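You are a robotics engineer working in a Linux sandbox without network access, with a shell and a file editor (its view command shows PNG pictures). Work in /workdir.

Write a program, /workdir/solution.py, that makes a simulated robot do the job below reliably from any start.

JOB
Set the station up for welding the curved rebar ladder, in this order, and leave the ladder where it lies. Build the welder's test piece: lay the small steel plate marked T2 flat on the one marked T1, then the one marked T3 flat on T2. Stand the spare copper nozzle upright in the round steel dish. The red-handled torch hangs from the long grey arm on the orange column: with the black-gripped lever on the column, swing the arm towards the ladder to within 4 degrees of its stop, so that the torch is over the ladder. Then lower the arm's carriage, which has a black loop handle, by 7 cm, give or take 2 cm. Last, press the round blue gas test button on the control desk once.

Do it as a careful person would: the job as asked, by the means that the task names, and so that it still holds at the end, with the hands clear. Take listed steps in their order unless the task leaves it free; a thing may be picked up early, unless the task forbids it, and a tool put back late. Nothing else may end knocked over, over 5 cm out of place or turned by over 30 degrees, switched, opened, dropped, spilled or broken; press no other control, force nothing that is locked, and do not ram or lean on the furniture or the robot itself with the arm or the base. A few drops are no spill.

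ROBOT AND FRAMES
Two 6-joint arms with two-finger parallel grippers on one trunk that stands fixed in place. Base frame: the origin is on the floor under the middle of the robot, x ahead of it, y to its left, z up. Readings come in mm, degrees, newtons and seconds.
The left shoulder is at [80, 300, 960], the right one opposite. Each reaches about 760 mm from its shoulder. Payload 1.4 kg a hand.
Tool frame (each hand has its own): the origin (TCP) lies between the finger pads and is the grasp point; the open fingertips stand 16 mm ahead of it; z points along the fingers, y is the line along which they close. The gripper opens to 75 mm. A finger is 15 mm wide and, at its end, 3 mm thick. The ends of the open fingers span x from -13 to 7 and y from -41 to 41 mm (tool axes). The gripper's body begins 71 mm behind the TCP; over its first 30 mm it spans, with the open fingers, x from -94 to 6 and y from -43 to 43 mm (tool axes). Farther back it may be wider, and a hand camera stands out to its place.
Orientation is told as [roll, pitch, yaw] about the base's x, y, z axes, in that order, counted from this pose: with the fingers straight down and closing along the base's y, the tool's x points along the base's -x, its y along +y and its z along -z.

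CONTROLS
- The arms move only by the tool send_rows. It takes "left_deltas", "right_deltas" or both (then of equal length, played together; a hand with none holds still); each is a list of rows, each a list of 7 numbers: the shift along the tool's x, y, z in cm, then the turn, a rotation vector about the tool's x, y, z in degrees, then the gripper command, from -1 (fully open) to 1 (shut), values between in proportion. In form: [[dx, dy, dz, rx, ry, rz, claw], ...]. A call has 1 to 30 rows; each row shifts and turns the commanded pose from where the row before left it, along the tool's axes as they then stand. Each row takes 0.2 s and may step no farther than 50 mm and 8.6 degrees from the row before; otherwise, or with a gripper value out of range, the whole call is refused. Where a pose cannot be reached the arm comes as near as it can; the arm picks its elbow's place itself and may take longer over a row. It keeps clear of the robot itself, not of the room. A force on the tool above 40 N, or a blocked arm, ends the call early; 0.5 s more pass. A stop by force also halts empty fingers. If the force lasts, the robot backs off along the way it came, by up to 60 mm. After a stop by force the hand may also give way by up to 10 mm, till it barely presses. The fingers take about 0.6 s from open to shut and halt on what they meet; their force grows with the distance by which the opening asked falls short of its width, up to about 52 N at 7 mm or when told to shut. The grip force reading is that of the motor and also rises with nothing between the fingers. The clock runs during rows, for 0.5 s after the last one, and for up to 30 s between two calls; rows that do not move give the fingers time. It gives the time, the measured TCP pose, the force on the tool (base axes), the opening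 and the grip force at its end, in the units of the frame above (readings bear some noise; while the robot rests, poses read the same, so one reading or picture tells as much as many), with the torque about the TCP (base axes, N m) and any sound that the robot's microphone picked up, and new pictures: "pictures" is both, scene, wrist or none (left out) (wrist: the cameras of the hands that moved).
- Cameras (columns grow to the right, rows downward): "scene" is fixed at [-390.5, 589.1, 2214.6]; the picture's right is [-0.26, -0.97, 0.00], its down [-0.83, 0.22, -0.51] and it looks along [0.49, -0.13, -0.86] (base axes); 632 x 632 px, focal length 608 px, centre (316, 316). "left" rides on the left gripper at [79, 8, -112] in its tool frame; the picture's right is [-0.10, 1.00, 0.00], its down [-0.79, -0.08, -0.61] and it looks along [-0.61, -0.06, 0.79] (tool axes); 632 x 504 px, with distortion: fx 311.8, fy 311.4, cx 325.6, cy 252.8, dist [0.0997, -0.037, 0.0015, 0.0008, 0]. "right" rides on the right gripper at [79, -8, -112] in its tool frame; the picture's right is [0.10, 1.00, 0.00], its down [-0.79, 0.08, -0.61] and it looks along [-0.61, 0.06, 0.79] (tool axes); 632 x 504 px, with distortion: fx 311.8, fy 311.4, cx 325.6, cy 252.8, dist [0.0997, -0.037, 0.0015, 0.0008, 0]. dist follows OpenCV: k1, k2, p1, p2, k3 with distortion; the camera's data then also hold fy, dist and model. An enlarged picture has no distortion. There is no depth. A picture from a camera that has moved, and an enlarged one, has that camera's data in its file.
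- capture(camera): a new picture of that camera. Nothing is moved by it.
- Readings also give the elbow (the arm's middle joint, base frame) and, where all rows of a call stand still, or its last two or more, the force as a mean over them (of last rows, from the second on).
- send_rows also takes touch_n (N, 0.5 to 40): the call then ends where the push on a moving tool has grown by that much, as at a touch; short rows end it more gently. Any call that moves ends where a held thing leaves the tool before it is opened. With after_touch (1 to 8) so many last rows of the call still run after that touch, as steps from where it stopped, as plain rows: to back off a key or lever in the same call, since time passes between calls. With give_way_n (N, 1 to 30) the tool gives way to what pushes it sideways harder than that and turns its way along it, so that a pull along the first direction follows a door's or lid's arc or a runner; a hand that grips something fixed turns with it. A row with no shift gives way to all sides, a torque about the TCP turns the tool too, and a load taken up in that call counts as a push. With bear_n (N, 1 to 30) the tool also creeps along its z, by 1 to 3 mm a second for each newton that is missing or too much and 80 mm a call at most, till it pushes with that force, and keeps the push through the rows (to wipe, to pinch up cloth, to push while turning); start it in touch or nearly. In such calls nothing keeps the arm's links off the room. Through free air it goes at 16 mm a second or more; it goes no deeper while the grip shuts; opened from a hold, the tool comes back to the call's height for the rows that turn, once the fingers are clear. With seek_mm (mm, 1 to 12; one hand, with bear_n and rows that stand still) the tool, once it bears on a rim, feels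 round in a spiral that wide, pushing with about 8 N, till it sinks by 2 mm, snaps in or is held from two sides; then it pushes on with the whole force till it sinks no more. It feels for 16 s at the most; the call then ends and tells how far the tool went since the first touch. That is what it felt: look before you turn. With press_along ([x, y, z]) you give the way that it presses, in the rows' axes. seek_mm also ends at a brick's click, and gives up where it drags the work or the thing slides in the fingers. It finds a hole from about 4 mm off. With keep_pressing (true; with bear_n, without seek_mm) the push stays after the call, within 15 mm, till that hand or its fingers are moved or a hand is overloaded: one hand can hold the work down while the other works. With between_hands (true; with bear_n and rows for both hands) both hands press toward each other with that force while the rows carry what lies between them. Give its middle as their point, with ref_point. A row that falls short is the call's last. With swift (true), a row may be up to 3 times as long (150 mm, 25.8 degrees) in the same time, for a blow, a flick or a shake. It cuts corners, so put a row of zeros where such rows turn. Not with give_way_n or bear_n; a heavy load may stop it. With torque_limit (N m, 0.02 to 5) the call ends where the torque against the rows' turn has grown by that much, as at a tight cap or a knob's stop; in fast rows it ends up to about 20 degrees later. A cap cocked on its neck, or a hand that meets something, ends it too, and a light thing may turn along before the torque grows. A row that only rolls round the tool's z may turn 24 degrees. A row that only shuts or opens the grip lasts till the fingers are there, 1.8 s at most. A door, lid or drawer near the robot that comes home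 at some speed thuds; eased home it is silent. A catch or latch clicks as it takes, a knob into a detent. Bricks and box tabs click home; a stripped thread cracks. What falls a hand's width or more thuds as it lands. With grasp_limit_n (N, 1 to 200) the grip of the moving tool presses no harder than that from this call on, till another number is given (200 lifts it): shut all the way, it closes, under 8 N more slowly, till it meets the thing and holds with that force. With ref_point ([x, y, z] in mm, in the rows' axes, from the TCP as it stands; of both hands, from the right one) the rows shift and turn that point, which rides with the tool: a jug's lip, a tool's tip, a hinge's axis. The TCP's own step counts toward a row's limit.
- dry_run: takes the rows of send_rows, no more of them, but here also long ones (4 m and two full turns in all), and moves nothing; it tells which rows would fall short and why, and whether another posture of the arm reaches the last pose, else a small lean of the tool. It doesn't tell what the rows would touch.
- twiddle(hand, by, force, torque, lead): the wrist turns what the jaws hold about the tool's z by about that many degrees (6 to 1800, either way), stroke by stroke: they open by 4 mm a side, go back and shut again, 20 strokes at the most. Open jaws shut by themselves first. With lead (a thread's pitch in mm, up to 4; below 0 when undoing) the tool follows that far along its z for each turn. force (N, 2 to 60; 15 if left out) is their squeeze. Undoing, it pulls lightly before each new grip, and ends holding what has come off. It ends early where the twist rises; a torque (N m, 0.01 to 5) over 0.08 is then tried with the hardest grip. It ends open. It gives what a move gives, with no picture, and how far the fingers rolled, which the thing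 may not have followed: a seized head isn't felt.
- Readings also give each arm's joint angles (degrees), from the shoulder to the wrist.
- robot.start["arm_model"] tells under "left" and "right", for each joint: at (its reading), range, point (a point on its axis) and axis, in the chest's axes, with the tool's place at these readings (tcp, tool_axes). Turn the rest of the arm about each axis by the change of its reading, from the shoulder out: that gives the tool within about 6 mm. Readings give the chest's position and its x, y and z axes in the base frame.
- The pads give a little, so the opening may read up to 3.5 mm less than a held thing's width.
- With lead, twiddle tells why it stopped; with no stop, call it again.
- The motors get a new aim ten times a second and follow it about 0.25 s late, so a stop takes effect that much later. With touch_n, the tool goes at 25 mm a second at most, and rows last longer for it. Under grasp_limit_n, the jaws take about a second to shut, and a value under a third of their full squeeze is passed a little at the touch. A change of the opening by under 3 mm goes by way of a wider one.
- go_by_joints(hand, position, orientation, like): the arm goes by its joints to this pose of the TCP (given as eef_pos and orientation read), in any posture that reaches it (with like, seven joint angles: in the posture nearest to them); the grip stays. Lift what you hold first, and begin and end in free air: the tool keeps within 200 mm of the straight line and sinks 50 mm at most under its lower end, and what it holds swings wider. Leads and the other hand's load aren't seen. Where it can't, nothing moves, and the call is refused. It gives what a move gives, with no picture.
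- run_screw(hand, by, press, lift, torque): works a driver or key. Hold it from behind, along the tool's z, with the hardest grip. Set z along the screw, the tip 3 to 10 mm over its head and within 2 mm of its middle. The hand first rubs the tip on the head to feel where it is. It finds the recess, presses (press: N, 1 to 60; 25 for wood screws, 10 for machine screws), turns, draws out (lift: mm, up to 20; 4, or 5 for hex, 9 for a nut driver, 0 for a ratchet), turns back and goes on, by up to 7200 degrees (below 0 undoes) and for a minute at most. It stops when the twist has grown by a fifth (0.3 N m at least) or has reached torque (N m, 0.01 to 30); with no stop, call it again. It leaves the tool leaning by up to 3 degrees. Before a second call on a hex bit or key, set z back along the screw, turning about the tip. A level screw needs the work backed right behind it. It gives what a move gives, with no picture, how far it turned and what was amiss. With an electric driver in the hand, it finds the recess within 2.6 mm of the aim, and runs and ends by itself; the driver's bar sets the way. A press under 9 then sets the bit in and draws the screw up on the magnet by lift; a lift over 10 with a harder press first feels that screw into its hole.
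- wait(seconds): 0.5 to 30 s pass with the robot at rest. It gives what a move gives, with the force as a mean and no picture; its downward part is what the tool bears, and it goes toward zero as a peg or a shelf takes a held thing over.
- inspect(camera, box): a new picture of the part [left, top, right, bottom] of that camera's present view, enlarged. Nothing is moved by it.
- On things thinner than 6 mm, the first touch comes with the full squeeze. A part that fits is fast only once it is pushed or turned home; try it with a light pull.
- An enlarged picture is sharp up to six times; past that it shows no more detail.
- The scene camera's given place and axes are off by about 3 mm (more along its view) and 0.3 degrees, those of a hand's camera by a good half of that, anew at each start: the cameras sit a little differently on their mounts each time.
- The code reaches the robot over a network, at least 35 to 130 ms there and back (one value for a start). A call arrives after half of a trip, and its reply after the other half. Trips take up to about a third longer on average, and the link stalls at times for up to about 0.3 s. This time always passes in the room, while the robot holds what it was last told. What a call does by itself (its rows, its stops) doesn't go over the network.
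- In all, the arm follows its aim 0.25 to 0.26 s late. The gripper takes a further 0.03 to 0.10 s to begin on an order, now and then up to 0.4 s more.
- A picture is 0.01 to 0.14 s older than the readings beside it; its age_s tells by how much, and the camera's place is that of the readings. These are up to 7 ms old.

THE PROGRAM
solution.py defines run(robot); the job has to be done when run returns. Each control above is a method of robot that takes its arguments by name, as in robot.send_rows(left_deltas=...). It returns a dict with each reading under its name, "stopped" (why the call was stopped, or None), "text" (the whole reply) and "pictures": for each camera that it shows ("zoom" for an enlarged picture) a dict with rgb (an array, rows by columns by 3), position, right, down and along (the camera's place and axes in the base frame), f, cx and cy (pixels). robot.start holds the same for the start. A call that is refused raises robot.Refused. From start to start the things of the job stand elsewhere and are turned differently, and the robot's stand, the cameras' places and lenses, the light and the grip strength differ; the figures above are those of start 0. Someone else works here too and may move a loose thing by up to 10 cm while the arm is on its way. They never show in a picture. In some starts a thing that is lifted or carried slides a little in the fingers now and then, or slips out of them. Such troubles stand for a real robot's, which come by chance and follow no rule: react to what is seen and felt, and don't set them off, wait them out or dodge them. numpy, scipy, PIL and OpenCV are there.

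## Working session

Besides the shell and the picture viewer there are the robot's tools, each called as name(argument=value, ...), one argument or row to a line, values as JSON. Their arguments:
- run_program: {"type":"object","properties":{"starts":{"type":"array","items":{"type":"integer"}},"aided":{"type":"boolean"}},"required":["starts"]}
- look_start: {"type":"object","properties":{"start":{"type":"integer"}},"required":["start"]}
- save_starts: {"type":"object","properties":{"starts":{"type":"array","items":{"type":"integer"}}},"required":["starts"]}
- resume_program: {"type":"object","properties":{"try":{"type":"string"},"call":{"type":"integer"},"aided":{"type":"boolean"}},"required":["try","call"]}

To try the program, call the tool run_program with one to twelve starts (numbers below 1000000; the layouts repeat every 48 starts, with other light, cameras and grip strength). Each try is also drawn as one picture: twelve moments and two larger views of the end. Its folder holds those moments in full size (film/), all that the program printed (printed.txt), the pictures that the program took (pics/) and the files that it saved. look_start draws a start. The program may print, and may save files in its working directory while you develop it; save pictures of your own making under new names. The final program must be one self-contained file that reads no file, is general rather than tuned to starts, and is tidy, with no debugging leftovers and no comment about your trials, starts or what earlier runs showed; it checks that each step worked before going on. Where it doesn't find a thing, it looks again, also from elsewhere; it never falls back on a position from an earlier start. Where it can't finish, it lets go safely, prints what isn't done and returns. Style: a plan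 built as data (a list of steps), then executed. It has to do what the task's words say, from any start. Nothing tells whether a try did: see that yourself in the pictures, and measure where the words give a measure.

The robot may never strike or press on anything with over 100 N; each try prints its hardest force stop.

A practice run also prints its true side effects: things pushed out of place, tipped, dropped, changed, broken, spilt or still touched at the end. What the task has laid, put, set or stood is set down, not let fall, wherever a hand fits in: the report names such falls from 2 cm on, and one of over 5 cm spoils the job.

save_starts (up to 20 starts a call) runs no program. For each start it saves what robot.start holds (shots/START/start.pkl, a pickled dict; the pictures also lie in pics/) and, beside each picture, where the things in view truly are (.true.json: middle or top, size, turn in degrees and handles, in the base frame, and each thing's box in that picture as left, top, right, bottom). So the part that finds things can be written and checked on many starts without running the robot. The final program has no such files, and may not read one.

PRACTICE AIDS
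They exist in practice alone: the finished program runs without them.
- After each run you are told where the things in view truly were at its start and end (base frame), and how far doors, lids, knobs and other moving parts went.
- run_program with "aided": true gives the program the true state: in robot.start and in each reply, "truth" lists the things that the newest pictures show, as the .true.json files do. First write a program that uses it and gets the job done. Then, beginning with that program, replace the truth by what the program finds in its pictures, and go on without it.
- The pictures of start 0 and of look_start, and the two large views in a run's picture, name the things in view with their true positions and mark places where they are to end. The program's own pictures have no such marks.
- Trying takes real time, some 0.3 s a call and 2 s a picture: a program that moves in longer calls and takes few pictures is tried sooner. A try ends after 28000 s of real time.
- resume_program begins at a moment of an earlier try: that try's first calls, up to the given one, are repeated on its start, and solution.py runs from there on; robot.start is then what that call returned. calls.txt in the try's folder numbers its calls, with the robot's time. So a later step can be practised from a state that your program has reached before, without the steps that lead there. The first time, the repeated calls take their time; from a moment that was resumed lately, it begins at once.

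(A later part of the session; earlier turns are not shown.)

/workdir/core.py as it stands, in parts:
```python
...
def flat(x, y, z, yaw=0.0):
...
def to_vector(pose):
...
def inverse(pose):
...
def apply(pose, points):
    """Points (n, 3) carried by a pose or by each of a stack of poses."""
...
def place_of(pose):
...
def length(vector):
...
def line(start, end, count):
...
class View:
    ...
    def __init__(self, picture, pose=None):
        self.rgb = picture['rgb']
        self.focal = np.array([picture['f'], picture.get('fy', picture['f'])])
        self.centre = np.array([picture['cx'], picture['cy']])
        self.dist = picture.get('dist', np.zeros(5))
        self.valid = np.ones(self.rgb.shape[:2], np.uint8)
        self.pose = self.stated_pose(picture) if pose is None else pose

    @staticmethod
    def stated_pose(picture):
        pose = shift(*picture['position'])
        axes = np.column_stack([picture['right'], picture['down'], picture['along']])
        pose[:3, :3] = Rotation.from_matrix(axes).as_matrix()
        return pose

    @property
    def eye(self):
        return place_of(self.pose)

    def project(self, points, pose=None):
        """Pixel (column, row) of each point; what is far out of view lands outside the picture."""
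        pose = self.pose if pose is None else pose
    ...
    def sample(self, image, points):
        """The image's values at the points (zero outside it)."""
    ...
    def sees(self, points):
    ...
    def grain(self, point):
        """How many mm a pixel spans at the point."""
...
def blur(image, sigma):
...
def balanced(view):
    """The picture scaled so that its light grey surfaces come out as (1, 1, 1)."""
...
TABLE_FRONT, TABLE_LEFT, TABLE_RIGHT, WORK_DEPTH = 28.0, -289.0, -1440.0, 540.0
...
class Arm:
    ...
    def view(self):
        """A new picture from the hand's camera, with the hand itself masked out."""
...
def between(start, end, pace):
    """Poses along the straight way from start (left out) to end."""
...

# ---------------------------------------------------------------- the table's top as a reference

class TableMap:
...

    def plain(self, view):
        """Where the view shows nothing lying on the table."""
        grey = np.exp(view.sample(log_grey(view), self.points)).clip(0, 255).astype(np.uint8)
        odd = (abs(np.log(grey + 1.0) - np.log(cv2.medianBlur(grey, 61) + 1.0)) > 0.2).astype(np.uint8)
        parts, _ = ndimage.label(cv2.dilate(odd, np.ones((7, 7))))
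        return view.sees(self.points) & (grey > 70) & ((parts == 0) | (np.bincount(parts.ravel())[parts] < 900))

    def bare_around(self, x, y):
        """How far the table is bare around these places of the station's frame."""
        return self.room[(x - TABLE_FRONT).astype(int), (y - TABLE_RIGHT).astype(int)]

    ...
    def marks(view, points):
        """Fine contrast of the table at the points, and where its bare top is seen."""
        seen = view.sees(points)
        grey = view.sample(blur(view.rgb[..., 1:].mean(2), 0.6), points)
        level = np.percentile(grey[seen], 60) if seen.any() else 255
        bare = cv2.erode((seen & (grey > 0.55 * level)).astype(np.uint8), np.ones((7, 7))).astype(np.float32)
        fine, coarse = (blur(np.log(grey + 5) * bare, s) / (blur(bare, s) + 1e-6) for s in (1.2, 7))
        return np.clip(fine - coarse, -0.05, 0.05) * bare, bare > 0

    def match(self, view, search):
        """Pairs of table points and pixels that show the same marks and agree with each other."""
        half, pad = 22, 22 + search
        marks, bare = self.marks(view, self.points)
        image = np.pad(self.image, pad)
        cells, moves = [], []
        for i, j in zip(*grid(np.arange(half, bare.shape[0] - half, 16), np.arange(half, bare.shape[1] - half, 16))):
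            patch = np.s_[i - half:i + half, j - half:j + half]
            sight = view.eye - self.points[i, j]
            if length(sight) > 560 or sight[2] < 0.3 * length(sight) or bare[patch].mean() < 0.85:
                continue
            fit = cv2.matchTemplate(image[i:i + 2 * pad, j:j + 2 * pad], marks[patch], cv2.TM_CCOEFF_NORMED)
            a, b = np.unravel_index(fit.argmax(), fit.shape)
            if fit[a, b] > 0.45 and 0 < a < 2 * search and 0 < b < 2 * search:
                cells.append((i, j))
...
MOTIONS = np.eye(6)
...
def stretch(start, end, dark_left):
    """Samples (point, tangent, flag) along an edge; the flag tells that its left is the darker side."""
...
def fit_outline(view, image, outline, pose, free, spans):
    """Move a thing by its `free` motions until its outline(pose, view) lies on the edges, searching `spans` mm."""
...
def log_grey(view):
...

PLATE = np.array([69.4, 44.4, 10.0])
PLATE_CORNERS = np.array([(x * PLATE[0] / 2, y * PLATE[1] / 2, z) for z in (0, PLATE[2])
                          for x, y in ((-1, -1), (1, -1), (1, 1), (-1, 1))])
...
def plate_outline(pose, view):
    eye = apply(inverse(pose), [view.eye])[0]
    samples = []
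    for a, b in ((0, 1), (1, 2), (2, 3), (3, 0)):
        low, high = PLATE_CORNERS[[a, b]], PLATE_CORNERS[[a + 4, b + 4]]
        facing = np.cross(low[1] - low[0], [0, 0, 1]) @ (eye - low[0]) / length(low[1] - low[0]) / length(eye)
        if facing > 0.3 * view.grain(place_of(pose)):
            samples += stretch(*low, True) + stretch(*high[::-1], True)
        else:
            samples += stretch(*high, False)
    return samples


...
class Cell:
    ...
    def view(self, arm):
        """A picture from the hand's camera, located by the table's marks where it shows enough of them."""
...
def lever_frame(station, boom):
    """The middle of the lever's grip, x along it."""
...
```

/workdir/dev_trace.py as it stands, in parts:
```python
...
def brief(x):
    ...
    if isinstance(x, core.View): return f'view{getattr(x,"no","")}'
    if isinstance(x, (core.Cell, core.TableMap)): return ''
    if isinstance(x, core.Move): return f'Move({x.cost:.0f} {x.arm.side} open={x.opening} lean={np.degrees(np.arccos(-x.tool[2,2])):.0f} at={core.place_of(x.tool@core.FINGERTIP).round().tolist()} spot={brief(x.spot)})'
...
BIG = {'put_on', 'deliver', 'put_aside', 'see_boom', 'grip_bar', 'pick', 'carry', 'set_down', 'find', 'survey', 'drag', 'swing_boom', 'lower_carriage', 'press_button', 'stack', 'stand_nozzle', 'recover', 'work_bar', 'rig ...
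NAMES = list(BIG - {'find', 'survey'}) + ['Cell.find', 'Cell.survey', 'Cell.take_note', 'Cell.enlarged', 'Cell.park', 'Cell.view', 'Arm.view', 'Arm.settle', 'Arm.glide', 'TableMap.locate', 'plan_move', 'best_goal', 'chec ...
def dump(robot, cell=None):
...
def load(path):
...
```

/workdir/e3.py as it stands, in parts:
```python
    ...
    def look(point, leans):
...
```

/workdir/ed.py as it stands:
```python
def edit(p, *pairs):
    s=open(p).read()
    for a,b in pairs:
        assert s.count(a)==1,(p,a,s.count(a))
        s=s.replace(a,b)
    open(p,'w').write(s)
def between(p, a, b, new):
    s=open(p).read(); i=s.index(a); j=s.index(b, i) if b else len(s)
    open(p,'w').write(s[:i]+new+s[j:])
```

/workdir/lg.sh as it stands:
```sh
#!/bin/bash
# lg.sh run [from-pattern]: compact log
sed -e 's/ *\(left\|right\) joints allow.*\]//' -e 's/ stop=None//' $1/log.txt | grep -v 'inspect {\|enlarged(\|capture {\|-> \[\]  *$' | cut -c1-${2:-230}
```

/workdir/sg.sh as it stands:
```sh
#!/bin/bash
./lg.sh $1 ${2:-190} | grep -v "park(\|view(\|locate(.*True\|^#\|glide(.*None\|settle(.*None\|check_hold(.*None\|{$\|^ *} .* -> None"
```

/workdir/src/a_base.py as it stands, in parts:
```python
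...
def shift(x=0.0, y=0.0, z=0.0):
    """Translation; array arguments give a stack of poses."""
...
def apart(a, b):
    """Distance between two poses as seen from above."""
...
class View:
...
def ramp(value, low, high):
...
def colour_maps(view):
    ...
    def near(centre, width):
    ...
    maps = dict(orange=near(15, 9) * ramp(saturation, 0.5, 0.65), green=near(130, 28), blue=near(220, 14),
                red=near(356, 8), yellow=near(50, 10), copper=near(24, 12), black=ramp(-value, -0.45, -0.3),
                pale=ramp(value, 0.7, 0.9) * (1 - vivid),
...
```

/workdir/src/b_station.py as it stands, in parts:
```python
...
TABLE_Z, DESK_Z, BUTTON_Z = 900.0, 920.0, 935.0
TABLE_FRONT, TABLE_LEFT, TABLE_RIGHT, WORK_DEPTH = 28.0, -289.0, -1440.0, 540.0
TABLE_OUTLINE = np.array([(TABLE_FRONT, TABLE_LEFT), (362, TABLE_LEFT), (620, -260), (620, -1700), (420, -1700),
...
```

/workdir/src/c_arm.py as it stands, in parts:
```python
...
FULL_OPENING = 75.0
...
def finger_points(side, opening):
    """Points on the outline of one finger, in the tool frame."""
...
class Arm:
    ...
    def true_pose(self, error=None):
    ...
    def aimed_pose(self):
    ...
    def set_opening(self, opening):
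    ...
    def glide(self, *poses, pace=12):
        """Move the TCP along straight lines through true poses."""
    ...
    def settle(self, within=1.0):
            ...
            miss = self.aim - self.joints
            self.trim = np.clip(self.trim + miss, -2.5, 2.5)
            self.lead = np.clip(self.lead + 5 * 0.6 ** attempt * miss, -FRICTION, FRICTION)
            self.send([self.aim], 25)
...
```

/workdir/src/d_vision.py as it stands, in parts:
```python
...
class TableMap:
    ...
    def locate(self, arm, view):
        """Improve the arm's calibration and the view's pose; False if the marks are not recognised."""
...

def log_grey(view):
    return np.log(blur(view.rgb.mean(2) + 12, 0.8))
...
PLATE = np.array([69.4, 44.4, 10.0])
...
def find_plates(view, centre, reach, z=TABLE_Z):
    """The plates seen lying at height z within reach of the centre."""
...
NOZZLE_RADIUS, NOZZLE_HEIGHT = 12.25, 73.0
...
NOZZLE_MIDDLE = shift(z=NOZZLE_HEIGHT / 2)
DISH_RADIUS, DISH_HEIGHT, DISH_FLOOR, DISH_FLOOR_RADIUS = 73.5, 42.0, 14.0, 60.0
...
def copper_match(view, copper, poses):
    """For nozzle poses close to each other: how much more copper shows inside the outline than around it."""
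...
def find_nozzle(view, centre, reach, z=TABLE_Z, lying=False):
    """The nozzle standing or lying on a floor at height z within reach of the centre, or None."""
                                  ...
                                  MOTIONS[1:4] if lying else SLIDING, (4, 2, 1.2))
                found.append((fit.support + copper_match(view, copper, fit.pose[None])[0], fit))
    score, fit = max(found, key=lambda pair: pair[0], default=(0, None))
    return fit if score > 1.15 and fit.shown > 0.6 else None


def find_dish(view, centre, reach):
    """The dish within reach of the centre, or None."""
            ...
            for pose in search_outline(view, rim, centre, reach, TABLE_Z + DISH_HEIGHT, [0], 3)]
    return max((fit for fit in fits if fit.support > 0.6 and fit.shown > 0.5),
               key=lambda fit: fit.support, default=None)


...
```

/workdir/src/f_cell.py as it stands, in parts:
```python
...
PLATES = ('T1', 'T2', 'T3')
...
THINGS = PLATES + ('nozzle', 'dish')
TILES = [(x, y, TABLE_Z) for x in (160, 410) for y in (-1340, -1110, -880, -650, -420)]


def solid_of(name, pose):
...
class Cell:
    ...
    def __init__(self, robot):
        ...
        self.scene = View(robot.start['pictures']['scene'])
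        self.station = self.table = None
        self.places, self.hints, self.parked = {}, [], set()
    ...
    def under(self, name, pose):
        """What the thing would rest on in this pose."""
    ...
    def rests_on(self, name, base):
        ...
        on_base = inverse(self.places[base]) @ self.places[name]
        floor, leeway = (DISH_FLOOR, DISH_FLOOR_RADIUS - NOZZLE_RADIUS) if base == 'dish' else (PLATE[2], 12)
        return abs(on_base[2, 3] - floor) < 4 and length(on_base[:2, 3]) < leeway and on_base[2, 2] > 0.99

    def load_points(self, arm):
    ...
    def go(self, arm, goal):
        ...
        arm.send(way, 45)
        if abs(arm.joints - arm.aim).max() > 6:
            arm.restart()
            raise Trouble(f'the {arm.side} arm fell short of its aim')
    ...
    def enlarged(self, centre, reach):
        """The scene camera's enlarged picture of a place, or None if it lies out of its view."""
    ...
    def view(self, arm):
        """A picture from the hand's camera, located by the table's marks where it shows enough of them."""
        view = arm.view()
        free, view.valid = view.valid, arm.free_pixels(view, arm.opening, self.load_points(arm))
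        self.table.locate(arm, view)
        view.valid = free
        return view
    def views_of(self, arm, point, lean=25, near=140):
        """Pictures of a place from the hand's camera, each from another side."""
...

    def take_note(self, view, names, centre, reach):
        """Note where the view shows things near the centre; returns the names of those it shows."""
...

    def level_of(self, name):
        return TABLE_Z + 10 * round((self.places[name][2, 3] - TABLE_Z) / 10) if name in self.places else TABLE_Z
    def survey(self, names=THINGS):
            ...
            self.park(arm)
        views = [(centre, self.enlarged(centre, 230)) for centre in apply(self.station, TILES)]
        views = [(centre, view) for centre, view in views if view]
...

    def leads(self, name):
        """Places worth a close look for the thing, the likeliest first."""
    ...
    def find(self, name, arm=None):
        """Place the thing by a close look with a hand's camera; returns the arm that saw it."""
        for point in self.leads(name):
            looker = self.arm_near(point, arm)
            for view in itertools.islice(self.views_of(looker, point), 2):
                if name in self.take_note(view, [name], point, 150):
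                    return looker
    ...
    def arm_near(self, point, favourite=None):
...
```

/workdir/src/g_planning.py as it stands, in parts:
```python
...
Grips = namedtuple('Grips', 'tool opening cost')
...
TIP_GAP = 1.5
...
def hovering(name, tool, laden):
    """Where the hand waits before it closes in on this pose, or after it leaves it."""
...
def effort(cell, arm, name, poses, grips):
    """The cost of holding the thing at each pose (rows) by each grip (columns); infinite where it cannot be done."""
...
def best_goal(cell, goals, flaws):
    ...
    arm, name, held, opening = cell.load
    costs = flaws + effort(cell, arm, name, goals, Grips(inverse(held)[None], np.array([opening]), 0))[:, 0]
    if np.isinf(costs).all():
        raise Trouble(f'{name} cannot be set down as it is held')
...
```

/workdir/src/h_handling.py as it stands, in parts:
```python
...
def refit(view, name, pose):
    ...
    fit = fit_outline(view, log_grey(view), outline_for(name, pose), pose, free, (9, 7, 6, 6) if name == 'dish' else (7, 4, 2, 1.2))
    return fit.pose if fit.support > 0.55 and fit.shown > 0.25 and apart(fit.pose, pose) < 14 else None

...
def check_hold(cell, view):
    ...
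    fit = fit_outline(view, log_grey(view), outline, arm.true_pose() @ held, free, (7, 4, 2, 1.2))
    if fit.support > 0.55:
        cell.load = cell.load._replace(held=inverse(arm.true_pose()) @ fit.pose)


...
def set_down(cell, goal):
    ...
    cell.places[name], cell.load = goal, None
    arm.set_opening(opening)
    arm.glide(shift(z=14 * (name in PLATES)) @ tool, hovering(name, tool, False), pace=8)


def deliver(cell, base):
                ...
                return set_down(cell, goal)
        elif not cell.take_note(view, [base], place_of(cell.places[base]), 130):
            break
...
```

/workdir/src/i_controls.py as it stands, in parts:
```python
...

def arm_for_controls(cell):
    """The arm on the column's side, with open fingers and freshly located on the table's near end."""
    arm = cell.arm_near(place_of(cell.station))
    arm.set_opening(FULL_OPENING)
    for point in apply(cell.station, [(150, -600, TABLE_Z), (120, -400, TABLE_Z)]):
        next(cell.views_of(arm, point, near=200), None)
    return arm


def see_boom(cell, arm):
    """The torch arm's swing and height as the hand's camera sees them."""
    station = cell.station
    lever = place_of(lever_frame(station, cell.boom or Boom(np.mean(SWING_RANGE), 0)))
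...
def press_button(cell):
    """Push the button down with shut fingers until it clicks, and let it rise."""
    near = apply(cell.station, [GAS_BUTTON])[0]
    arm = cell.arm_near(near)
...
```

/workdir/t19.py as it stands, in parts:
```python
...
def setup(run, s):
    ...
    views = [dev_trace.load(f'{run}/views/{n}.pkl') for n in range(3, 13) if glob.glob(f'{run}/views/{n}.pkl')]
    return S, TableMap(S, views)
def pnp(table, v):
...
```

```bash
cd /workdir && echo S5; ./lg.sh runs/017_start5 150 | sed -n '/^swing_boom/,$p' | grep -v "park(" | head -24 | grep -v "locate\|  view(\|^#"; echo S7; ./sg.sh runs/017_start7 | grep -A4 "take_note.*nozzle.*nozzle<" | tail -9 | head -4;  ./sg.sh runs/017_start7 | grep -m3 "take_note.*\[nozzle\].*nozzle<7"; echo S6; ./lg.sh runs/017_start6 200 | grep -B3 -m3 "^ find.*fell short" | grep "^#"; python3 - <<'E'
import pickle, numpy as np
J=pickle.load(open('/workdir/runs/017_start6/joints.pkl','rb'))
for j in J:
    if abs(j[3]-j[4]).max()>6: print(j[0],j[1],j[3].round(),j[4].round())
E
```

```text
S5
swing_boom( ) {
 view( left ) -> view112  
 view( left ) -> view114  
 see_boom( left ) {
  read_swing(<873.0 193.2 0.0 y-45 t0.0> view116 ) -> None  
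  read_swing(<873.0 193.2 0.0 y-45 t0.0> view118 ) -> None  
S7
   take_note( view234 [nozzle] [841.7,-426.3,900.0] 150 ) -> [nozzle] nozzle<757.2 -445.7 914.0 y0 t0.0> 
   take_note( view237 [nozzle] [839.8,263.7,900.0] 150 ) -> [nozzle] nozzle<752.6 289.8 912.2 y105 t90.0> 
   take_note( view238 [nozzle] [839.2,493.7,900.0] 150 ) -> [nozzle] nozzle<735.6 553.3 912.2 y-75 t90.0> 
  } survey -> [nozzle]  [8s]
 take_note( view7 [T1 T2 T3 nozzle dish] [589.2,493.0,900.0] 150 ) -> [nozzle] nozzle<700.9 636.6 900.0 y0 t0.0> 
   take_note( view97 [nozzle] [589.2,493.0,900.0] 150 ) -> [nozzle] nozzle<701.2 636.4 900.0 y0 t0.0> 
   take_note( view149 [nozzle] [591.7,-427.0,900.0] 150 ) -> [nozzle] nozzle<757.2 -445.7 914.0 y0 t0.0> 
S6
#215 t=509.2 left rows=22 pos=[311.5, 511.8, 1083.7] F=[2.8, 1.2, 1.6] w=75.4 g=0.1
#216 t=515.1 right rows=25 pos=[601.2, -376.2, 1017.9] F=[4.8, -1.2, 0.5] w=66.3 g=0.0
#341 t=830.3 right rows=21 pos=[305.4, -501.8, 1067.7] F=[1.3, 0.3, 0.7] w=74.9 g=0.1
#342 t=836.3 left rows=25 pos=[600.6, 77.4, 1044.7] F=[-5.2, 2.8, -1.2] w=75.4 g=0.1
#487 t=1209.1 left rows=21 pos=[603.0, 594.7, 1024.5] F=[3.0, 1.8, 3.3] w=75.4 g=0.1
150 left [ -8.  39.  27.  69. 114.  24.] [ -8.  41.  20.  71. 114.  24.]
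216 right [-8. 52. 25. 71. 90.  1.] [-8. 54. 19. 74. 90.  0.]
342 left [22. 50. 31. 57. 91.  1.] [22. 51. 25. 60. 90.  1.]
448 left [ -8.  45.  19.  78. 113.  26.] [ -8.  39.  32.  71. 113.  26.]
487 left [-28.  47.  41.  40.  92.   1.] [-28.  44.  47.  35.  92.   2.]
```

```bash
cd /workdir && cat > t21.py <<'E'
import glob, re, numpy as np, core, dev_trace
from core import *
rows = []
for run in sorted(glob.glob('runs/01[67]_*')):
    L = open(run + '/log.txt').read().split('\n')
    for i, l in enumerate(L):
        if '} pick' in l and 'fit view' in L[i - 2]:
            n = re.search(r'view(\d+)', L[i - 2])[1]; v = dev_trace.load(f'{run}/views/{n}.pkl'); smp, a, b = v.fits[0]
            if smp[:, 2].max() > 50: continue
            cam = inverse(a) @ v.pose; ax = np.argmax(abs(cam[:2, 0]))   # closing axis
            o = 1 - ax; sg = -np.sign(cam[o, 3]); out = []
            for free in ([o, 2, 3 + ax], [0, 1, 2, 3 + ax], [0, 1, 2, 3 + ax, 3 + o]):
                f = fit_outline(v, log_grey(v), plate_outline, a, MOTIONS[free], (7, 4, 2, 1.2)); d = to_vector(inverse(a) @ f.pose)
                out.append(f'[{d[o]*sg:5.1f} {d[ax]:5.1f} {d[2]:5.1f} p{d[3+ax]:5.1f} r{d[3+o]:5.1f} s{f.support:.2f}]')
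            print(run[5:], n, 'ax', ax, 'elev %2.0f' % np.degrees(np.arcsin((cam[2, 3] - 10) / length(cam[:3, 3]))), *out)
E
python3 t21.py
```

```text
016_start3 34 ax 1 elev 36 [  0.8   0.0  -1.1 p -0.4 r -0.0 s0.82] [  0.9  -0.2  -1.1 p -0.5 r  0.0 s0.82] [  0.9  -0.1  -1.1 p -0.5 r  0.3 s0.80]
016_start3 68 ax 1 elev 36 [  1.1   0.0  -0.5 p -0.3 r -0.0 s0.71] [  1.0   0.1  -0.4 p -0.3 r -0.0 s0.73] [  0.9   0.2  -0.3 p -0.2 r -0.0 s0.73]
016_start4 32 ax 1 elev 13 [  2.3  -0.0   0.1 p -6.9 r -0.0 s0.83] [  2.0   0.3   0.2 p -6.8 r -0.0 s0.81] [  1.9   0.2   0.2 p -6.8 r  0.3 s0.83]
016_start4 83 ax 1 elev 17 [  2.8   0.0  -0.3 p  0.4 r  0.0 s0.83] [  3.0  -0.1  -0.3 p  0.4 r  0.0 s0.83] [  7.5  -1.7  -2.0 p  1.3 r  0.7 s0.93]
017_start0 32 ax 1 elev 13 [  5.6   0.0  -1.1 p  2.3 r  0.0 s0.88] [  5.4   5.1  -0.9 p  2.5 r -0.0 s0.74] [  7.1   4.8  -1.5 p  2.6 r  0.1 s0.78]
017_start0 76 ax 1 elev  3 [ 13.9   0.0  -5.6 p  5.1 r -0.0 s1.00] [ 14.3  -2.5  -5.6 p  5.1 r  0.0 s1.00] [ 14.1  -0.9  -5.5 p  5.1 r -0.4 s1.00]
017_start0 122 ax 1 elev  6 [  7.9   0.0   0.5 p -3.0 r  0.0 s0.82] [  8.4   1.4   0.4 p -2.9 r  0.0 s0.85] [  8.1   1.7   0.4 p -3.0 r  0.3 s0.86]
017_start1 35 ax 1 elev  7 [ 11.9  -0.0   0.6 p -2.9 r -0.0 s0.80] [ 12.1  -0.5   0.5 p -2.9 r -0.0 s0.83] [ 12.0  -0.3   0.5 p -2.8 r -0.0 s0.80]
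017_start1 62 ax 0 elev 28 [  9.7  -0.0  -5.2 p -2.2 r -0.0 s0.90] [ 10.4   0.4  -5.6 p -2.3 r -0.0 s0.94] [ 10.9   2.5  -5.9 p -2.5 r -0.0 s0.93]
017_start1 94 ax 1 elev 10 [ -1.8   0.0   1.4 p  2.9 r  0.0 s0.80] [ -0.8   9.8   1.2 p  3.1 r  0.0 s0.63] [  0.6   9.7   0.9 p  3.3 r -0.2 s0.66]
017_start2 28 ax 1 elev 29 [  1.1   0.0   0.1 p  0.5 r -0.0 s0.79] [  0.6  -0.1   0.4 p  0.4 r -0.0 s0.81] [  0.6  -0.2   0.5 p  0.4 r -0.2 s0.77]
017_start2 59 ax 1 elev 13 [  6.5   0.0  -4.4 p -0.5 r -0.0 s0.80] [  5.1  -0.2  -4.0 p -0.2 r -0.0 s0.83] [  9.5   2.3  -5.4 p -0.9 r -0.7 s0.81]
017_start5 28 ax 1 elev 17 [ 12.9   0.0  -2.1 p -2.0 r  0.0 s0.86] [ 13.8   2.0  -2.4 p -2.1 r  0.0 s0.95] [ 13.8   2.1  -2.4 p -2.1 r  0.2 s0.95]
017_start5 59 ax 1 elev 36 [ -0.2  -0.0  -0.5 p  0.0 r  0.0 s0.85] [ -0.1  -0.1  -0.6 p  0.1 r  0.0 s0.85] [ -0.1  -0.1  -0.6 p  0.1 r -0.4 s0.87]
017_start6 30 ax 1 elev  9 [  5.3  -0.0   2.7 p  6.0 r  0.0 s0.97] [  6.6   1.3   2.4 p  6.2 r -0.0 s1.00] [  6.3   1.6   2.5 p  6.1 r  0.3 s1.00]
017_start6 62 ax 1 elev 13 [ 10.8  -0.0  -2.1 p -1.5 r  0.0 s0.93] [ 10.6   1.6  -2.0 p -1.6 r  0.0 s0.82] [ 10.5   0.4  -2.0 p -1.4 r  0.1 s0.95]
017_start7 44 ax 1 elev 13 [  7.0   0.0  -0.0 p -0.5 r -0.0 s0.93] [  8.1  -1.2  -0.3 p -0.6 r -0.0 s1.00] [  7.9  -1.1  -0.3 p -0.5 r -0.2 s1.00]
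017_start7 73 ax 1 elev  6 [  8.6  -0.0   0.5 p -4.8 r -0.0 s0.93] [  9.2   2.8   0.4 p -4.9 r  0.0 s0.95] [  8.7   2.7   0.4 p -4.9 r  0.5 s1.00]
```

```bash
cd /workdir && python3 - <<'E'
import cv2, numpy as np, core, dev_trace
ims=[]
for run,n in (('017_start5',28),('017_start6',62),('017_start1',62),('017_start0',76)):
    v=dev_trace.load(f'runs/{run}/views/{n}.pkl'); im=cv2.resize(v.rgb[140:280,215:425],None,fx=3,fy=3,interpolation=cv2.INTER_CUBIC)
    smp,a,b=v.fits[0]
    for pose,c in ((a,(255,255,0)),(b,(255,0,0))):
        P=core.apply(pose,smp[:,:3])
        for p,ok in zip(v.project(P),v.sees(P)):
            if ok: cv2.circle(im,tuple(((p-(215,140)+0.5)*3).astype(int).tolist()),1,c,-1)
    ims.append(im)
top=np.vstack([np.hstack(ims[:2]),np.hstack(ims[2:])])
S=core.flat(873,193.2,0,-45); row=[]
for n in (116,118):
    v=dev_trace.load(f'runs/017_start5/views/{n}.pkl'); im=v.rgb.copy()
    for p in v.project(core.apply(core.lever_frame(S,core.Boom(25,0)),core.line((-48,0,0),(48,0,0),9))): cv2.circle(im,tuple(p.astype(int).tolist()),2,(0,255,0),-1)
    row.append(im[:330,:630])
cv2.imwrite('v/m.png',np.vstack([top,np.hstack(row)])[...,::-1])
E
```

```text
(no output)
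```

View /workdir/v/m.png

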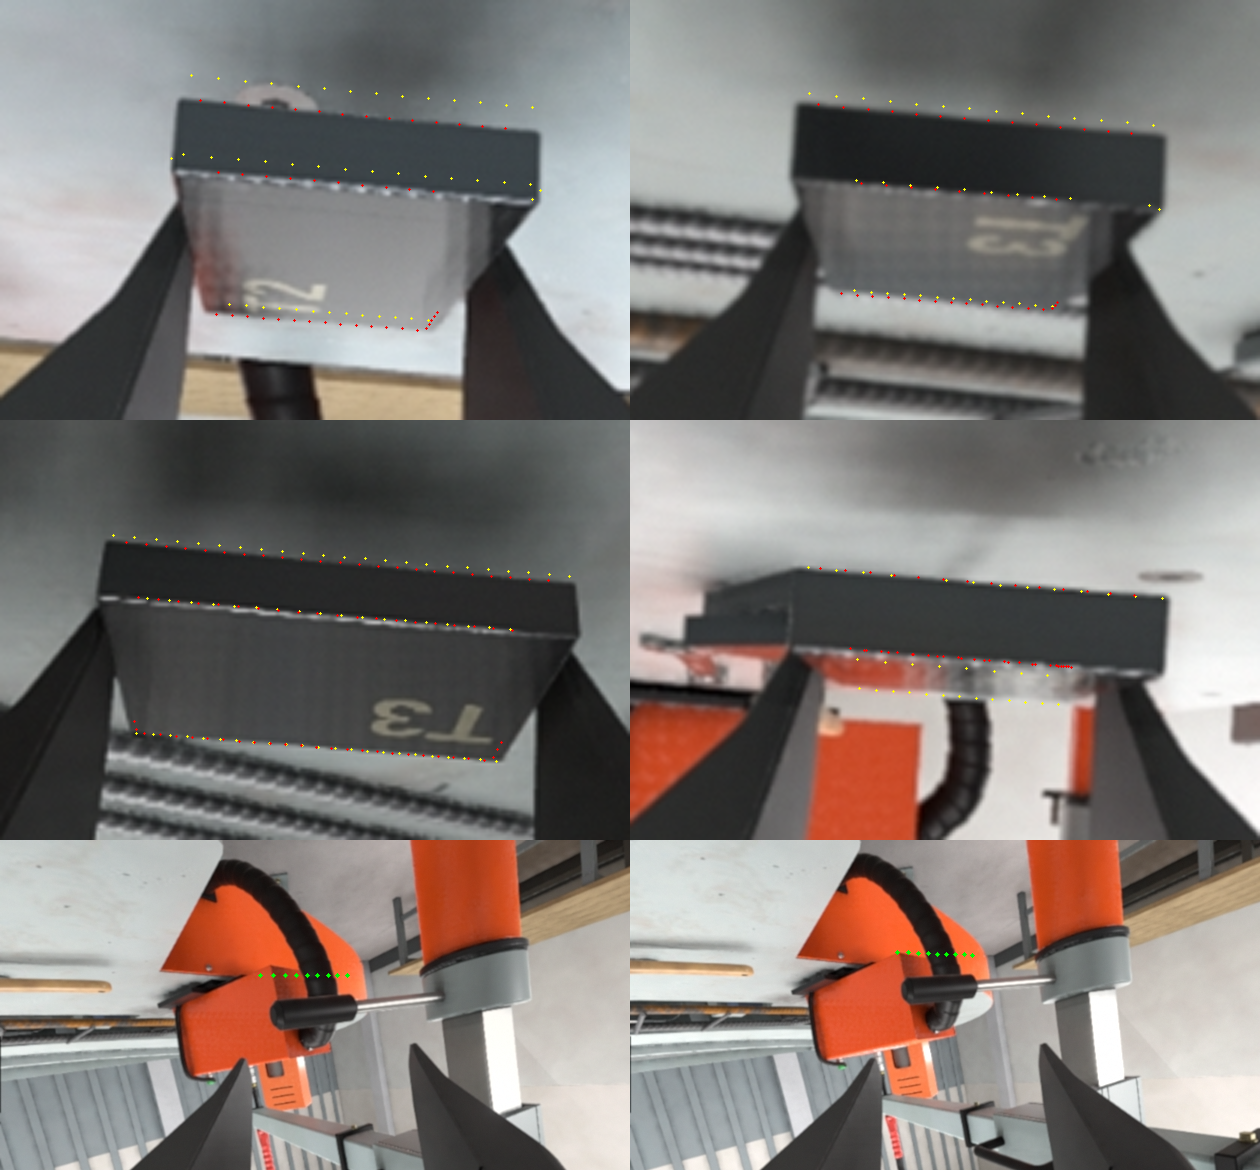

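```bash
cd /workdir && grep "locate( left" runs/017_start5/log.txt | tr -s ' ' | head -12 | tr '\n' ';'; echo; grep -B3 -A1 "view( left ) -> view11[24]" runs/017_start5/log.txt | grep "^#.*rows" | cut -c1-70; python3 sv.py runs/017_start5 112 114 && cp v/m.png v/m1.png; grep -n "take_note.*\[nozzle\]" runs/017_start7/log.txt | sed -n '3,7p' | cut -c1-150;  grep -m1 -A22 "} deliver.*" <(sed -n '/put_on( nozzle/,$p' runs/017_start7/log.txt) | grep take_note | head -3 | cut -c1-150
```

```text
 locate( left view112 ) -> False ; locate( left view114 ) -> False ; locate( left view116 ) -> False ; locate( left view118 ) -> False ; locate( left view120 ) -> False ; locate( left view126 ) -> False ; locate( left view128 ) -> False ; locate( left view130 ) -> False ; locate( left view132 ) -> False ; locate( left view134 ) -> False ; locate( left view140 ) -> False ; locate( left view142 ) -> False ;
281:  take_note( view89 [nozzle] [700.9,636.6,900.0] 150 ) -> []  
287:  take_note( view91 [nozzle] [700.9,636.6,900.0] 150 ) -> []  
312:   take_note( view93 [nozzle] [591.7,-427.0,900.0] 150 ) -> [nozzle] nozzle<611.3 -465.6 900.0 y0 t0.0> 
313:   take_note( view94 [nozzle] [591.1,-197.0,900.0] 150 ) -> []  
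314:   take_note( view95 [nozzle] [590.4,33.0,900.0] 150 ) -> []  
  take_note( view137 [nozzle] [753.1,-443.6,914.0] 150 ) -> [nozzle] nozzle<868.7 -472.6 912.2 y-15 t90.0> 
  take_note( view139 [nozzle] [868.7,-472.6,912.2] 150 ) -> [nozzle] nozzle<936.4 -485.7 912.2 y165 t90.0> 
```

```bash
cd /workdir && cp runs/017_start7/views/137.pkl runs/017_start5/views/1137.pkl; cp runs/017_start7/views/7.pkl runs/017_start5/views/1007.pkl; python3 sv.py runs/017_start5 112 114 1137 1007
```

```text
(no output)
```

View /workdir/v/m.png

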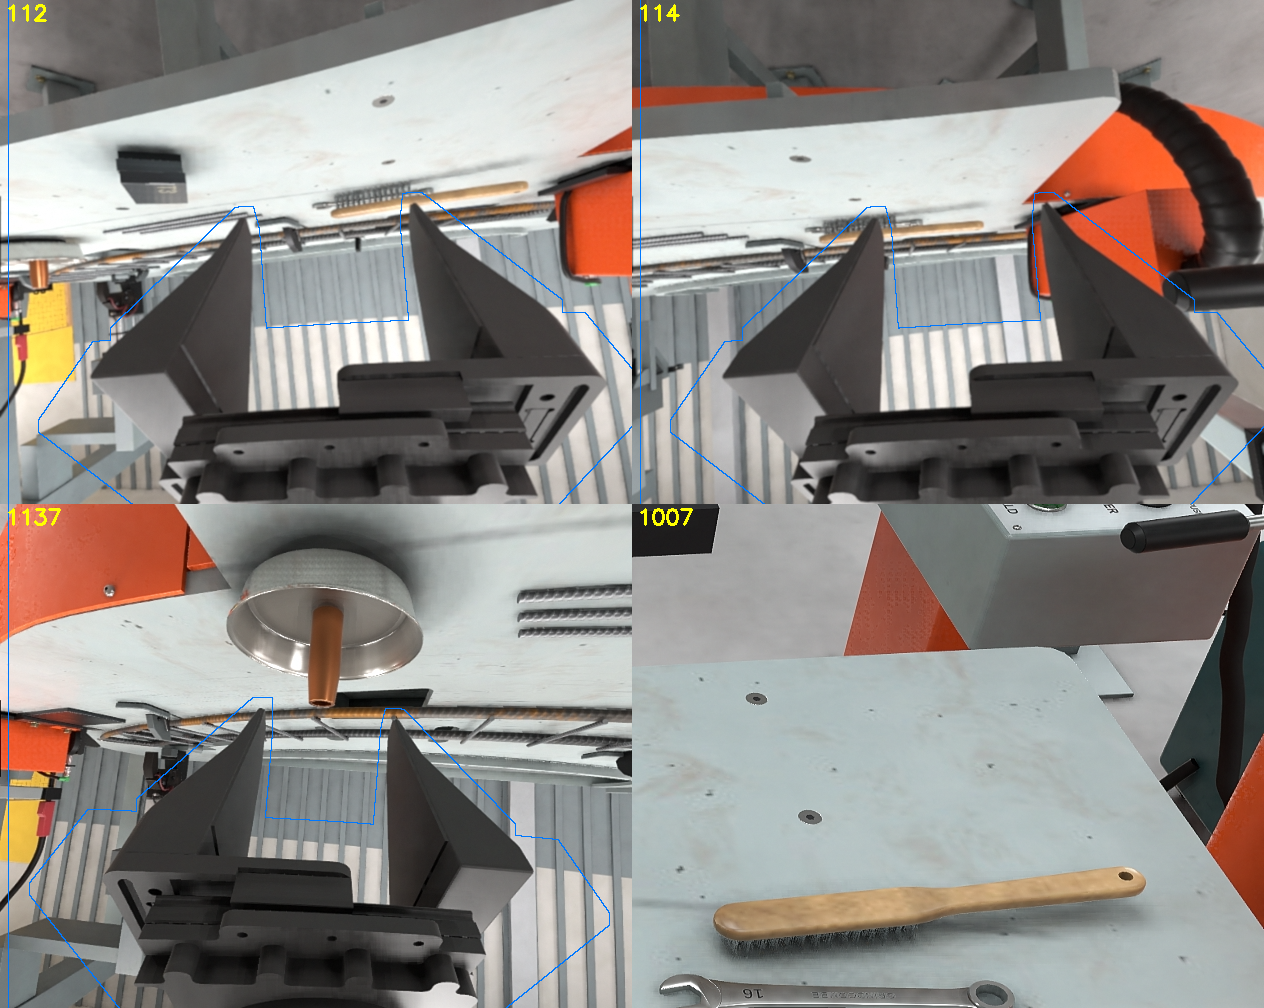

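```bash
cd /workdir && python3 - <<'E'
from ed import *
between('src/d_vision.py', "# ---------------------------------------------------------------- the table's top", "    def plain(", '''# ---------------------------------------------------------------- flat tops as references

class Surface:
    """The marks on a flat top as the scene camera sees them; a hand's picture is located by them.

    What is darker than the share `shade` of the top's brightness counts as a thing lying on it.
    """

    def __init__(self, station, views, xs, ys, z, shade):
        x, y = np.meshgrid(np.arange(*xs), np.arange(*ys), indexing='ij')
        self.corner, self.shade = (xs[0], ys[0]), shade
        self.points = apply(station, np.dstack([x, y, np.full(x.shape, z)]))
        layers = [self.marks(view) for view in views]
        count = sum(bare.astype(np.float32) for _, bare in layers)
        self.image = sum(marks for marks, _ in layers) / np.maximum(count, 1)
        self.room = ndimage.distance_transform_edt(np.any([self.plain(view) for view in views], 0))

''')
edit('src/d_vision.py',
("shows nothing lying on the table.","shows nothing lying on the top."),
("How far the table is bare around","How far the top is bare around"),
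("self.room[(x - TABLE_FRONT).astype(int), (y - TABLE_RIGHT).astype(int)]","self.room[(x - self.corner[0]).astype(int), (y - self.corner[1]).astype(int)]"),
('''    @staticmethod
    def marks(view, points):
        """Fine contrast of the table at the points, and where its bare top is seen."""
        seen = view.sees(points)
        grey = view.sample(blur(view.rgb[..., 1:].mean(2), 0.6), points)
''','''    def marks(self, view):
        """The top's fine contrast in the view, and where it is seen bare."""
        seen = view.sees(self.points)
        grey = view.sample(blur(view.rgb[..., 1:].mean(2), 0.6), self.points)
'''),
("grey > 0.55 * level","grey > self.shade * level"),
("Pairs of table points and","Pairs of points and"),
("marks, bare = self.marks(view, self.points)","marks, bare = self.marks(view)"),
('''    samples = []
    for a, b in ((0, 1), (1, 2), (2, 3), (3, 0)):
        low, high = PLATE_CORNERS[[a, b]], PLATE_CORNERS[[a + 4, b + 4]]
        facing = np.cross(low[1] - low[0], [0, 0, 1]) @ (eye - low[0]) / length(low[1] - low[0]) / length(eye)
        if facing > 0.3 * view.grain(place_of(pose)):
            samples += stretch(*low, True) + stretch(*high[::-1], True)
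        else:
            samples += stretch(*high, False)
    return samples
''','''    low, high, samples = PLATE_CORNERS[:4], PLATE_CORNERS[4:], []
    outward = np.array([(0, -1, 0), (1, 0, 0), (0, 1, 0), (-1, 0, 0)])
    facing = (outward * (eye - low)).sum(1) / length(eye) > 0.3 * view.grain(place_of(pose))
    for a, b in ((0, 1), (1, 2), (2, 3), (3, 0)):
        if facing[a]:
            samples += stretch(low[a], low[b], True) + stretch(high[b] - BEVEL, high[a] - BEVEL, True)
        else:
            samples += stretch(high[a], high[b], False)
        if facing[a] != facing[b]:
            samples += 2 * stretch(low[b], high[b], False)
    return samples
'''),
("PLATE = np.array([69.4, 44.4, 10.0])","PLATE, BEVEL = np.array([69.8, 44.8, 10.0]), np.array([0, 0, 0.6])"),
)
E
cat src/[a-y]_*.py > core.py; sed -i 's/for free in (.*):$/for free in ([o, 2, 3 + ax], [0, 1, 2, 3 + ax]):/' t21.py; python3 t21.py
cat > t22.py <<'E'
import glob, re, numpy as np, core, dev_trace, cv2
from core import *
for run in sorted(glob.glob('runs/01[67]_*')):
    out=[]
    for l in open(run + '/log.txt'):
        m = re.search(r'take_note\( view(\d+) .*nozzle<(\S+) (\S+) (900.0|914.0) y0', l)
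        if m and len(out) < 4:
            v = dev_trace.load(f'{run}/views/{m[1]}.pkl'); P = line((float(m[2]), float(m[3]), float(m[4]) + 12), (float(m[2]), float(m[3]), float(m[4]) + 55), 10)
            P = np.concatenate([P + np.cross([0,0,1], (P[0]-v.eye)/length(P[0]-v.eye)) * k for k in (-7,-3,0,3,7)])
            hsv = v.sample(cv2.cvtColor(balanced(v), cv2.COLOR_RGB2HSV), P)
            out.append(f'{m[1]}:h{np.percentile(hsv[:,0],[15,85]).round().tolist()} s{np.median(hsv[:,1]):.2f}')
    print(run[5:], *out)
E
python3 t22.py
```

```text
016_start3 34 ax 1 elev 36 [  1.4   0.0  -1.3 p  0.0 r -0.0 s0.99] [  1.6  -0.1  -1.5 p -0.1 r -0.0 s1.00]
016_start3 68 ax 1 elev 36 [  2.1   0.0  -1.0 p  0.1 r -0.0 s1.00] [  2.0   0.2  -0.9 p  0.1 r -0.0 s1.00]
016_start4 32 ax 1 elev 13 [  0.7  -0.0   0.6 p -6.0 r  0.0 s0.78] [  1.3   0.2   0.4 p -6.1 r -0.0 s0.79]
016_start4 83 ax 1 elev 17 [  2.9   0.0  -0.2 p  0.2 r  0.0 s0.86] [  2.2  -0.2   0.0 p -0.0 r  0.0 s0.91]
017_start0 32 ax 1 elev 13 [  0.2   0.0   0.5 p  1.2 r  0.0 s0.94] [  0.0  -0.1   0.6 p  1.2 r  0.0 s0.94]
017_start0 76 ax 1 elev  3 [  3.6   0.0  -4.3 p  5.7 r  0.0 s0.97] [ -3.9  -1.9  -3.3 p  6.2 r -0.0 s0.80]
017_start0 122 ax 1 elev  6 [  0.2   0.0   1.6 p -1.9 r  0.0 s0.88] [  0.6   0.1   1.6 p -1.9 r  0.0 s0.88]
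017_start1 35 ax 1 elev  7 [  6.1  -0.0   1.4 p -1.9 r -0.0 s0.86] [  6.1   0.1   1.4 p -1.9 r -0.0 s0.86]
017_start1 62 ax 0 elev 28 [  3.6   0.0  -1.7 p  0.4 r -0.0 s0.99] [  3.3   0.2  -1.5 p  0.5 r  0.0 s0.99]
017_start1 94 ax 1 elev 10 [ -7.0   0.0   2.7 p  2.0 r  0.0 s0.86] [ -6.7   0.2   2.7 p  2.0 r  0.0 s0.82]
017_start2 28 ax 1 elev 29 [  1.7  -0.0   0.0 p  0.1 r  0.0 s0.97] [  1.2  -0.2   0.3 p -0.1 r -0.0 s0.98]
017_start2 59 ax 1 elev 13 [  2.3   0.0  -3.1 p  0.5 r -0.0 s0.91] [  2.2   0.2  -3.1 p  0.6 r -0.0 s0.87]
017_start5 28 ax 1 elev 17 [  3.3   0.0   1.3 p  0.1 r  0.0 s0.98] [  3.4   0.1   1.3 p  0.1 r -0.0 s0.98]
017_start5 59 ax 1 elev 36 [  0.5  -0.0  -0.9 p -0.3 r  0.0 s1.00] [  0.6  -0.1  -1.0 p -0.3 r  0.0 s1.00]
017_start6 30 ax 1 elev  9 [  2.4  -0.0   3.3 p  5.3 r -0.0 s1.00] [  2.4   0.0   3.3 p  5.3 r -0.0 s1.00]
017_start6 62 ax 1 elev 13 [  1.4  -0.0   0.5 p  0.2 r -0.0 s0.98] [  1.9   0.3   0.4 p  0.1 r  0.0 s0.98]
017_start7 44 ax 1 elev 13 [  1.4   0.0   1.5 p  0.6 r -0.0 s1.00] [  1.5  -0.0   1.5 p  0.6 r -0.0 s1.00]
017_start7 73 ax 1 elev  6 [  2.4   0.0   1.4 p -3.9 r  0.0 s0.98] [  3.2   0.2   1.3 p -3.9 r  0.0 s0.98]
016_start3 3:h[22.0, 23.0] s0.62 8:h[21.0, 22.0] s0.63 85:h[22.0, 23.0] s0.61 116:h[22.0, 23.0] s0.62
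016_start4 3:h[22.0, 23.0] s0.62 8:h[22.0, 23.0] s0.62 110:h[21.0, 22.0] s0.64 134:h[21.0, 22.0] s0.67
017_start0 4:h[22.0, 23.0] s0.62 9:h[22.0, 23.0] s0.62 152:h[22.0, 23.0] s0.62 177:h[19.0, 21.0] s0.63
017_start1 3:h[21.0, 22.0] s0.64
017_start2 3:h[21.0, 23.0] s0.52 8:h[21.0, 24.0] s0.52 76:h[22.0, 23.0] s0.62 96:h[20.0, 22.0] s0.63
017_start5 3:h[20.0, 22.0] s0.51 75:h[23.0, 24.0] s0.60 107:h[21.0, 22.0] s0.65
017_start6 8:h[22.0, 23.0] s0.62
017_start7 3:h[22.0, 23.0] s0.62 7:h[12.0, 13.0] s0.83 93:h[22.0, 23.0] s0.62 97:h[12.0, 13.0] s0.83
```

```bash
cd /workdir && python3 - <<'E'
from ed import *
edit('src/a_base.py',("copper=near(24, 12), black","copper=near(22, 3) * ramp(-saturation, -0.85, -0.75),\n                black"))
between('src/b_station.py',"TABLE_FRONT, TABLE_LEFT","GAS_BUTTON","TABLE_FRONT, TABLE_BACK, TABLE_RIGHT, TABLE_LEFT = 28.0, 620.0, -1440.0, -289.0\nDESK_X, DESK_Y = (-674.0, -110.0), (-284.0, -105.0)\n")
edit('src/d_vision.py',
("""                found.append((fit.support + copper_match(view, copper, fit.pose[None])[0], fit))
    score, fit = max(found, key=lambda pair: pair[0], default=(0, None))
    return fit if score > 1.15 and fit.shown > 0.6 else None
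""","""                found.append(fit._replace(support=(fit.support + copper_match(view, copper, fit.pose[None])[0]) / 2))
    return best_of(fit for fit in found if fit.support > 0.58 and fit.shown > 0.6)
"""),
("""    return max((fit for fit in fits if fit.support > 0.6 and fit.shown > 0.5),
               key=lambda fit: fit.support, default=None)
""","""    return best_of(fit for fit in fits if fit.support > 0.6 and fit.shown > 0.5)
"""),
("def log_grey(view):","def best_of(fits):\n    return max((fit for fit in fits if fit), key=lambda fit: fit.support, default=None)\n\n\ndef log_grey(view):"),
)
between('src/f_cell.py',"    def take_note(","    def level_of(",'''    def sightings(self, view, names, centre, reach):
        """Fits of the named things that the view shows on the table near the centre."""
        found = {}
        if set(names) & set(PLATES):
            levels = {self.level_of(name) + PLATE[2] * bool(self.unseen) for name in PLATES
                      if name in self.places and length(place_of(self.places[name]) - centre) < 1.5 * reach}
            for z in np.arange(TABLE_Z, max(levels, default=TABLE_Z) + 1, PLATE[2])[:3]:
                for fit, mark in find_plates(view, centre, reach, z):
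                    if not mark:
                        self.hints.append(place_of(fit.pose))
                    elif z == TABLE_Z + PLATE[2] * (len(self.under(mark, fit.pose)) - 1):
                        found[mark] = fit
        if 'dish' in names:
            found['dish'] = find_dish(view, centre, reach)
        if 'nozzle' in names:
            found['nozzle'] = self.spot_nozzle(view, centre, reach)
        return {name: fit for name, fit in found.items() if name in names and fit and self.on_table(fit.pose)}

    def on_table(self, pose):
        x, y, _ = place_of(inverse(self.station) @ pose)
        return TABLE_FRONT < x < TABLE_BACK and TABLE_RIGHT < y < TABLE_LEFT

    def spot_nozzle(self, view, centre, reach):
        """The nozzle in the dish or on the table; once it has been handled it may be lying."""
        dish, handled, fits = self.places.get('dish'), 'nozzle' in self.handled, []
        floors = [TABLE_Z] + [TABLE_Z + DISH_FLOOR] * (dish is not None and handled)
        for z, lying in itertools.product(floors, {False, handled}):
            fit = find_nozzle(view, centre, reach, z, lying)
            if fit and (z > TABLE_Z) == (dish is not None and apart(fit.pose @ NOZZLE_MIDDLE, dish) < DISH_RADIUS):
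                as_put = 'nozzle' in self.places and length(place_of(fit.pose) - place_of(self.places['nozzle'])) < 15
                fits.append(fit._replace(support=fit.support + 0.2 * as_put - 0.05 * lying))
        return best_of(fits)

    def take_note(self, names, *looks):
        """Note the best sighting of each thing in these (view, centre, reach); returns the names seen."""
        found = [self.sightings(view, names, centre, reach) for view, centre, reach in looks]
        seen = set().union(*found)
        self.places.update({name: best_of(fits.get(name) for fits in found).pose for name in seen})
        self.unseen -= seen
        return seen

''')
between('src/f_cell.py',"        views = [(centre, self.enlarged","    def leads(",'''        looks = self.scene_looks(TILES)
        if self.table is None:
            views, desk_views = ([view for view, *_ in some] for some in (looks, self.scene_looks(DESK_TILES)))
            self.table = Surface(self.station, views, (TABLE_FRONT, TABLE_BACK), (TABLE_RIGHT, TABLE_LEFT), TABLE_Z, 0.55)
            self.desk = Surface(self.station, desk_views, DESK_X, DESK_Y, DESK_Z, 0)
        return self.take_note(names, *looks)

    def scene_looks(self, tiles):
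        views = [(self.enlarged(centre, 230), centre, 150) for centre in apply(self.station, tiles)]
        return [look for look in views if look[0]]

''')
edit('src/f_cell.py',
("TILES = [(x, y, TABLE_Z) for x in (160, 410) for y in (-1340, -1110, -880, -650, -420)]\n","TILES = [(x, y, TABLE_Z) for x in (160, 410) for y in (-1340, -1110, -880, -650, -420)]\nDESK_TILES = [(x, -200, DESK_Z) for x in (-250, -530)]\n"),
("self.station = self.table = None","self.station = self.table = self.desk = None"),
("located by the table's marks where it shows enough of them.","located by the marks on the table or on the desk."),
("        self.table.locate(arm, view)\n","        if not self.table.locate(arm, view):\n            self.desk.locate(arm, view)\n"),
("self.take_note(view, [name], point, 150)","self.take_note([name], (view, point, 150))"),
("        if abs(arm.joints - arm.aim).max() > 6:\n","        lag = to_vector(inverse(arm.aimed_pose()) @ arm.true_pose())\n        if length(lag[:3]) > 45 or length(lag[3:]) > 10:\n"),
("""        floor, leeway = (DISH_FLOOR, DISH_FLOOR_RADIUS - NOZZLE_RADIUS) if base == 'dish' else (PLATE[2], 12)
        return abs(on_base[2, 3] - floor) < 4 and length(on_base[:2, 3]) < leeway and on_base[2, 2] > 0.99
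""","""        floor, leeway = (DISH_FLOOR, DISH_FLOOR_RADIUS - NOZZLE_RADIUS) if base == 'dish' else (PLATE[2], PLATE[:2] * 0.3)
        return abs(on_base[2, 3] - floor) < 4 and length(on_base[:2, 3] / leeway) < 1 and on_base[2, 2] > 0.99

    def covered(self, name):
        return any(name in self.under(other, self.places[other]) for other in PLATES if other in self.places)
"""),
("        for point in self.leads(name):\n","        if self.covered(name):\n            self.unseen.discard(name)\n            return arm\n        for point in self.leads(name):\n"),
)
edit('src/c_arm.py',("            self.trim = np.clip(self.trim + miss, -2.5, 2.5)\n","            self.trim = (self.trim + miss) / max(abs(self.trim + miss).max() / 6, 1)\n"))
edit('src/h_handling.py',
("fit.support > 0.55 and fit.shown > 0.25 and apart","fit.support > 0.45 and fit.shown > 0.25 and apart"),
("""    if fit.support > 0.55:
        cell.load = cell.load._replace(held=inverse(arm.true_pose()) @ fit.pose)
""","""    seen = inverse(arm.true_pose()) @ fit.pose
    slid = to_vector(inverse(held) @ seen)
    if fit.support > 0.6 and (length(slid[:3]) > 5 or length(slid[3:]) > (7 if name in PLATES else 3)):
        cell.load = cell.load._replace(held=seen)
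"""),
("cell.take_note(view, [base], place_of(cell.places[base]), 130)","cell.take_note([base], (view, place_of(cell.places[base]), 130))"),
("""    arm.set_opening(opening)
    arm.glide(shift(z=14 * (name in PLATES)) @ tool, hovering(name, tool, False), pace=8)
""","""    arm.set_opening(opening)
    arm.glide(hovering(name, tool, False), pace=8)
"""),
)
edit('src/g_planning.py',
("""    costs = flaws + effort(cell, arm, name, goals, Grips(inverse(held)[None], np.array([opening]), 0))[:, 0]
""","""    sunk = min(apply(inverse(held), finger_points(1, opening))[:, 2].min() - TIP_GAP, 0)
    costs = flaws + effort(cell, arm, name, goals, Grips((shift(z=-sunk) @ inverse(held))[None], np.array([opening]), 0))[:, 0]
"""))
between('src/i_controls.py',"def arm_for_controls","def see_boom",'''def arm_for_controls(cell):
    """The arm on the column's side, with open fingers and freshly located on the desk."""
    arm = cell.arm_near(place_of(cell.station))
    arm.set_opening(FULL_OPENING)
    for point in apply(cell.station, DESK_TILES[::-1]):
        for _ in cell.views_of(arm, point, 15, 200):
            if arm.calibrated:
                break
    return arm


''')
edit('dev_trace.py',("(core.Cell, core.TableMap)","(core.Cell, core.Surface)"),("'TableMap.locate'","'Surface.locate'"))
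E
./mk.sh e5.py; sed -i 's/TableMap(S, views)/Surface(S, views, (28, 620), (-1440, -289), 900, 0.55)/' t19.py; grep -n "TableMap" t15.py; ./build.sh; python3 lint.py solution.py -u
```

```text
unused local find_station plane
unused local find_station sigma
unused local finger_outline corners
unused local hand_spheres rail
unused local true_links drift
unused local read_mark drawn
unused local find_nozzle places
unused local find_dish image
unused {'HANDLE_HALF'}
unused methods []
```

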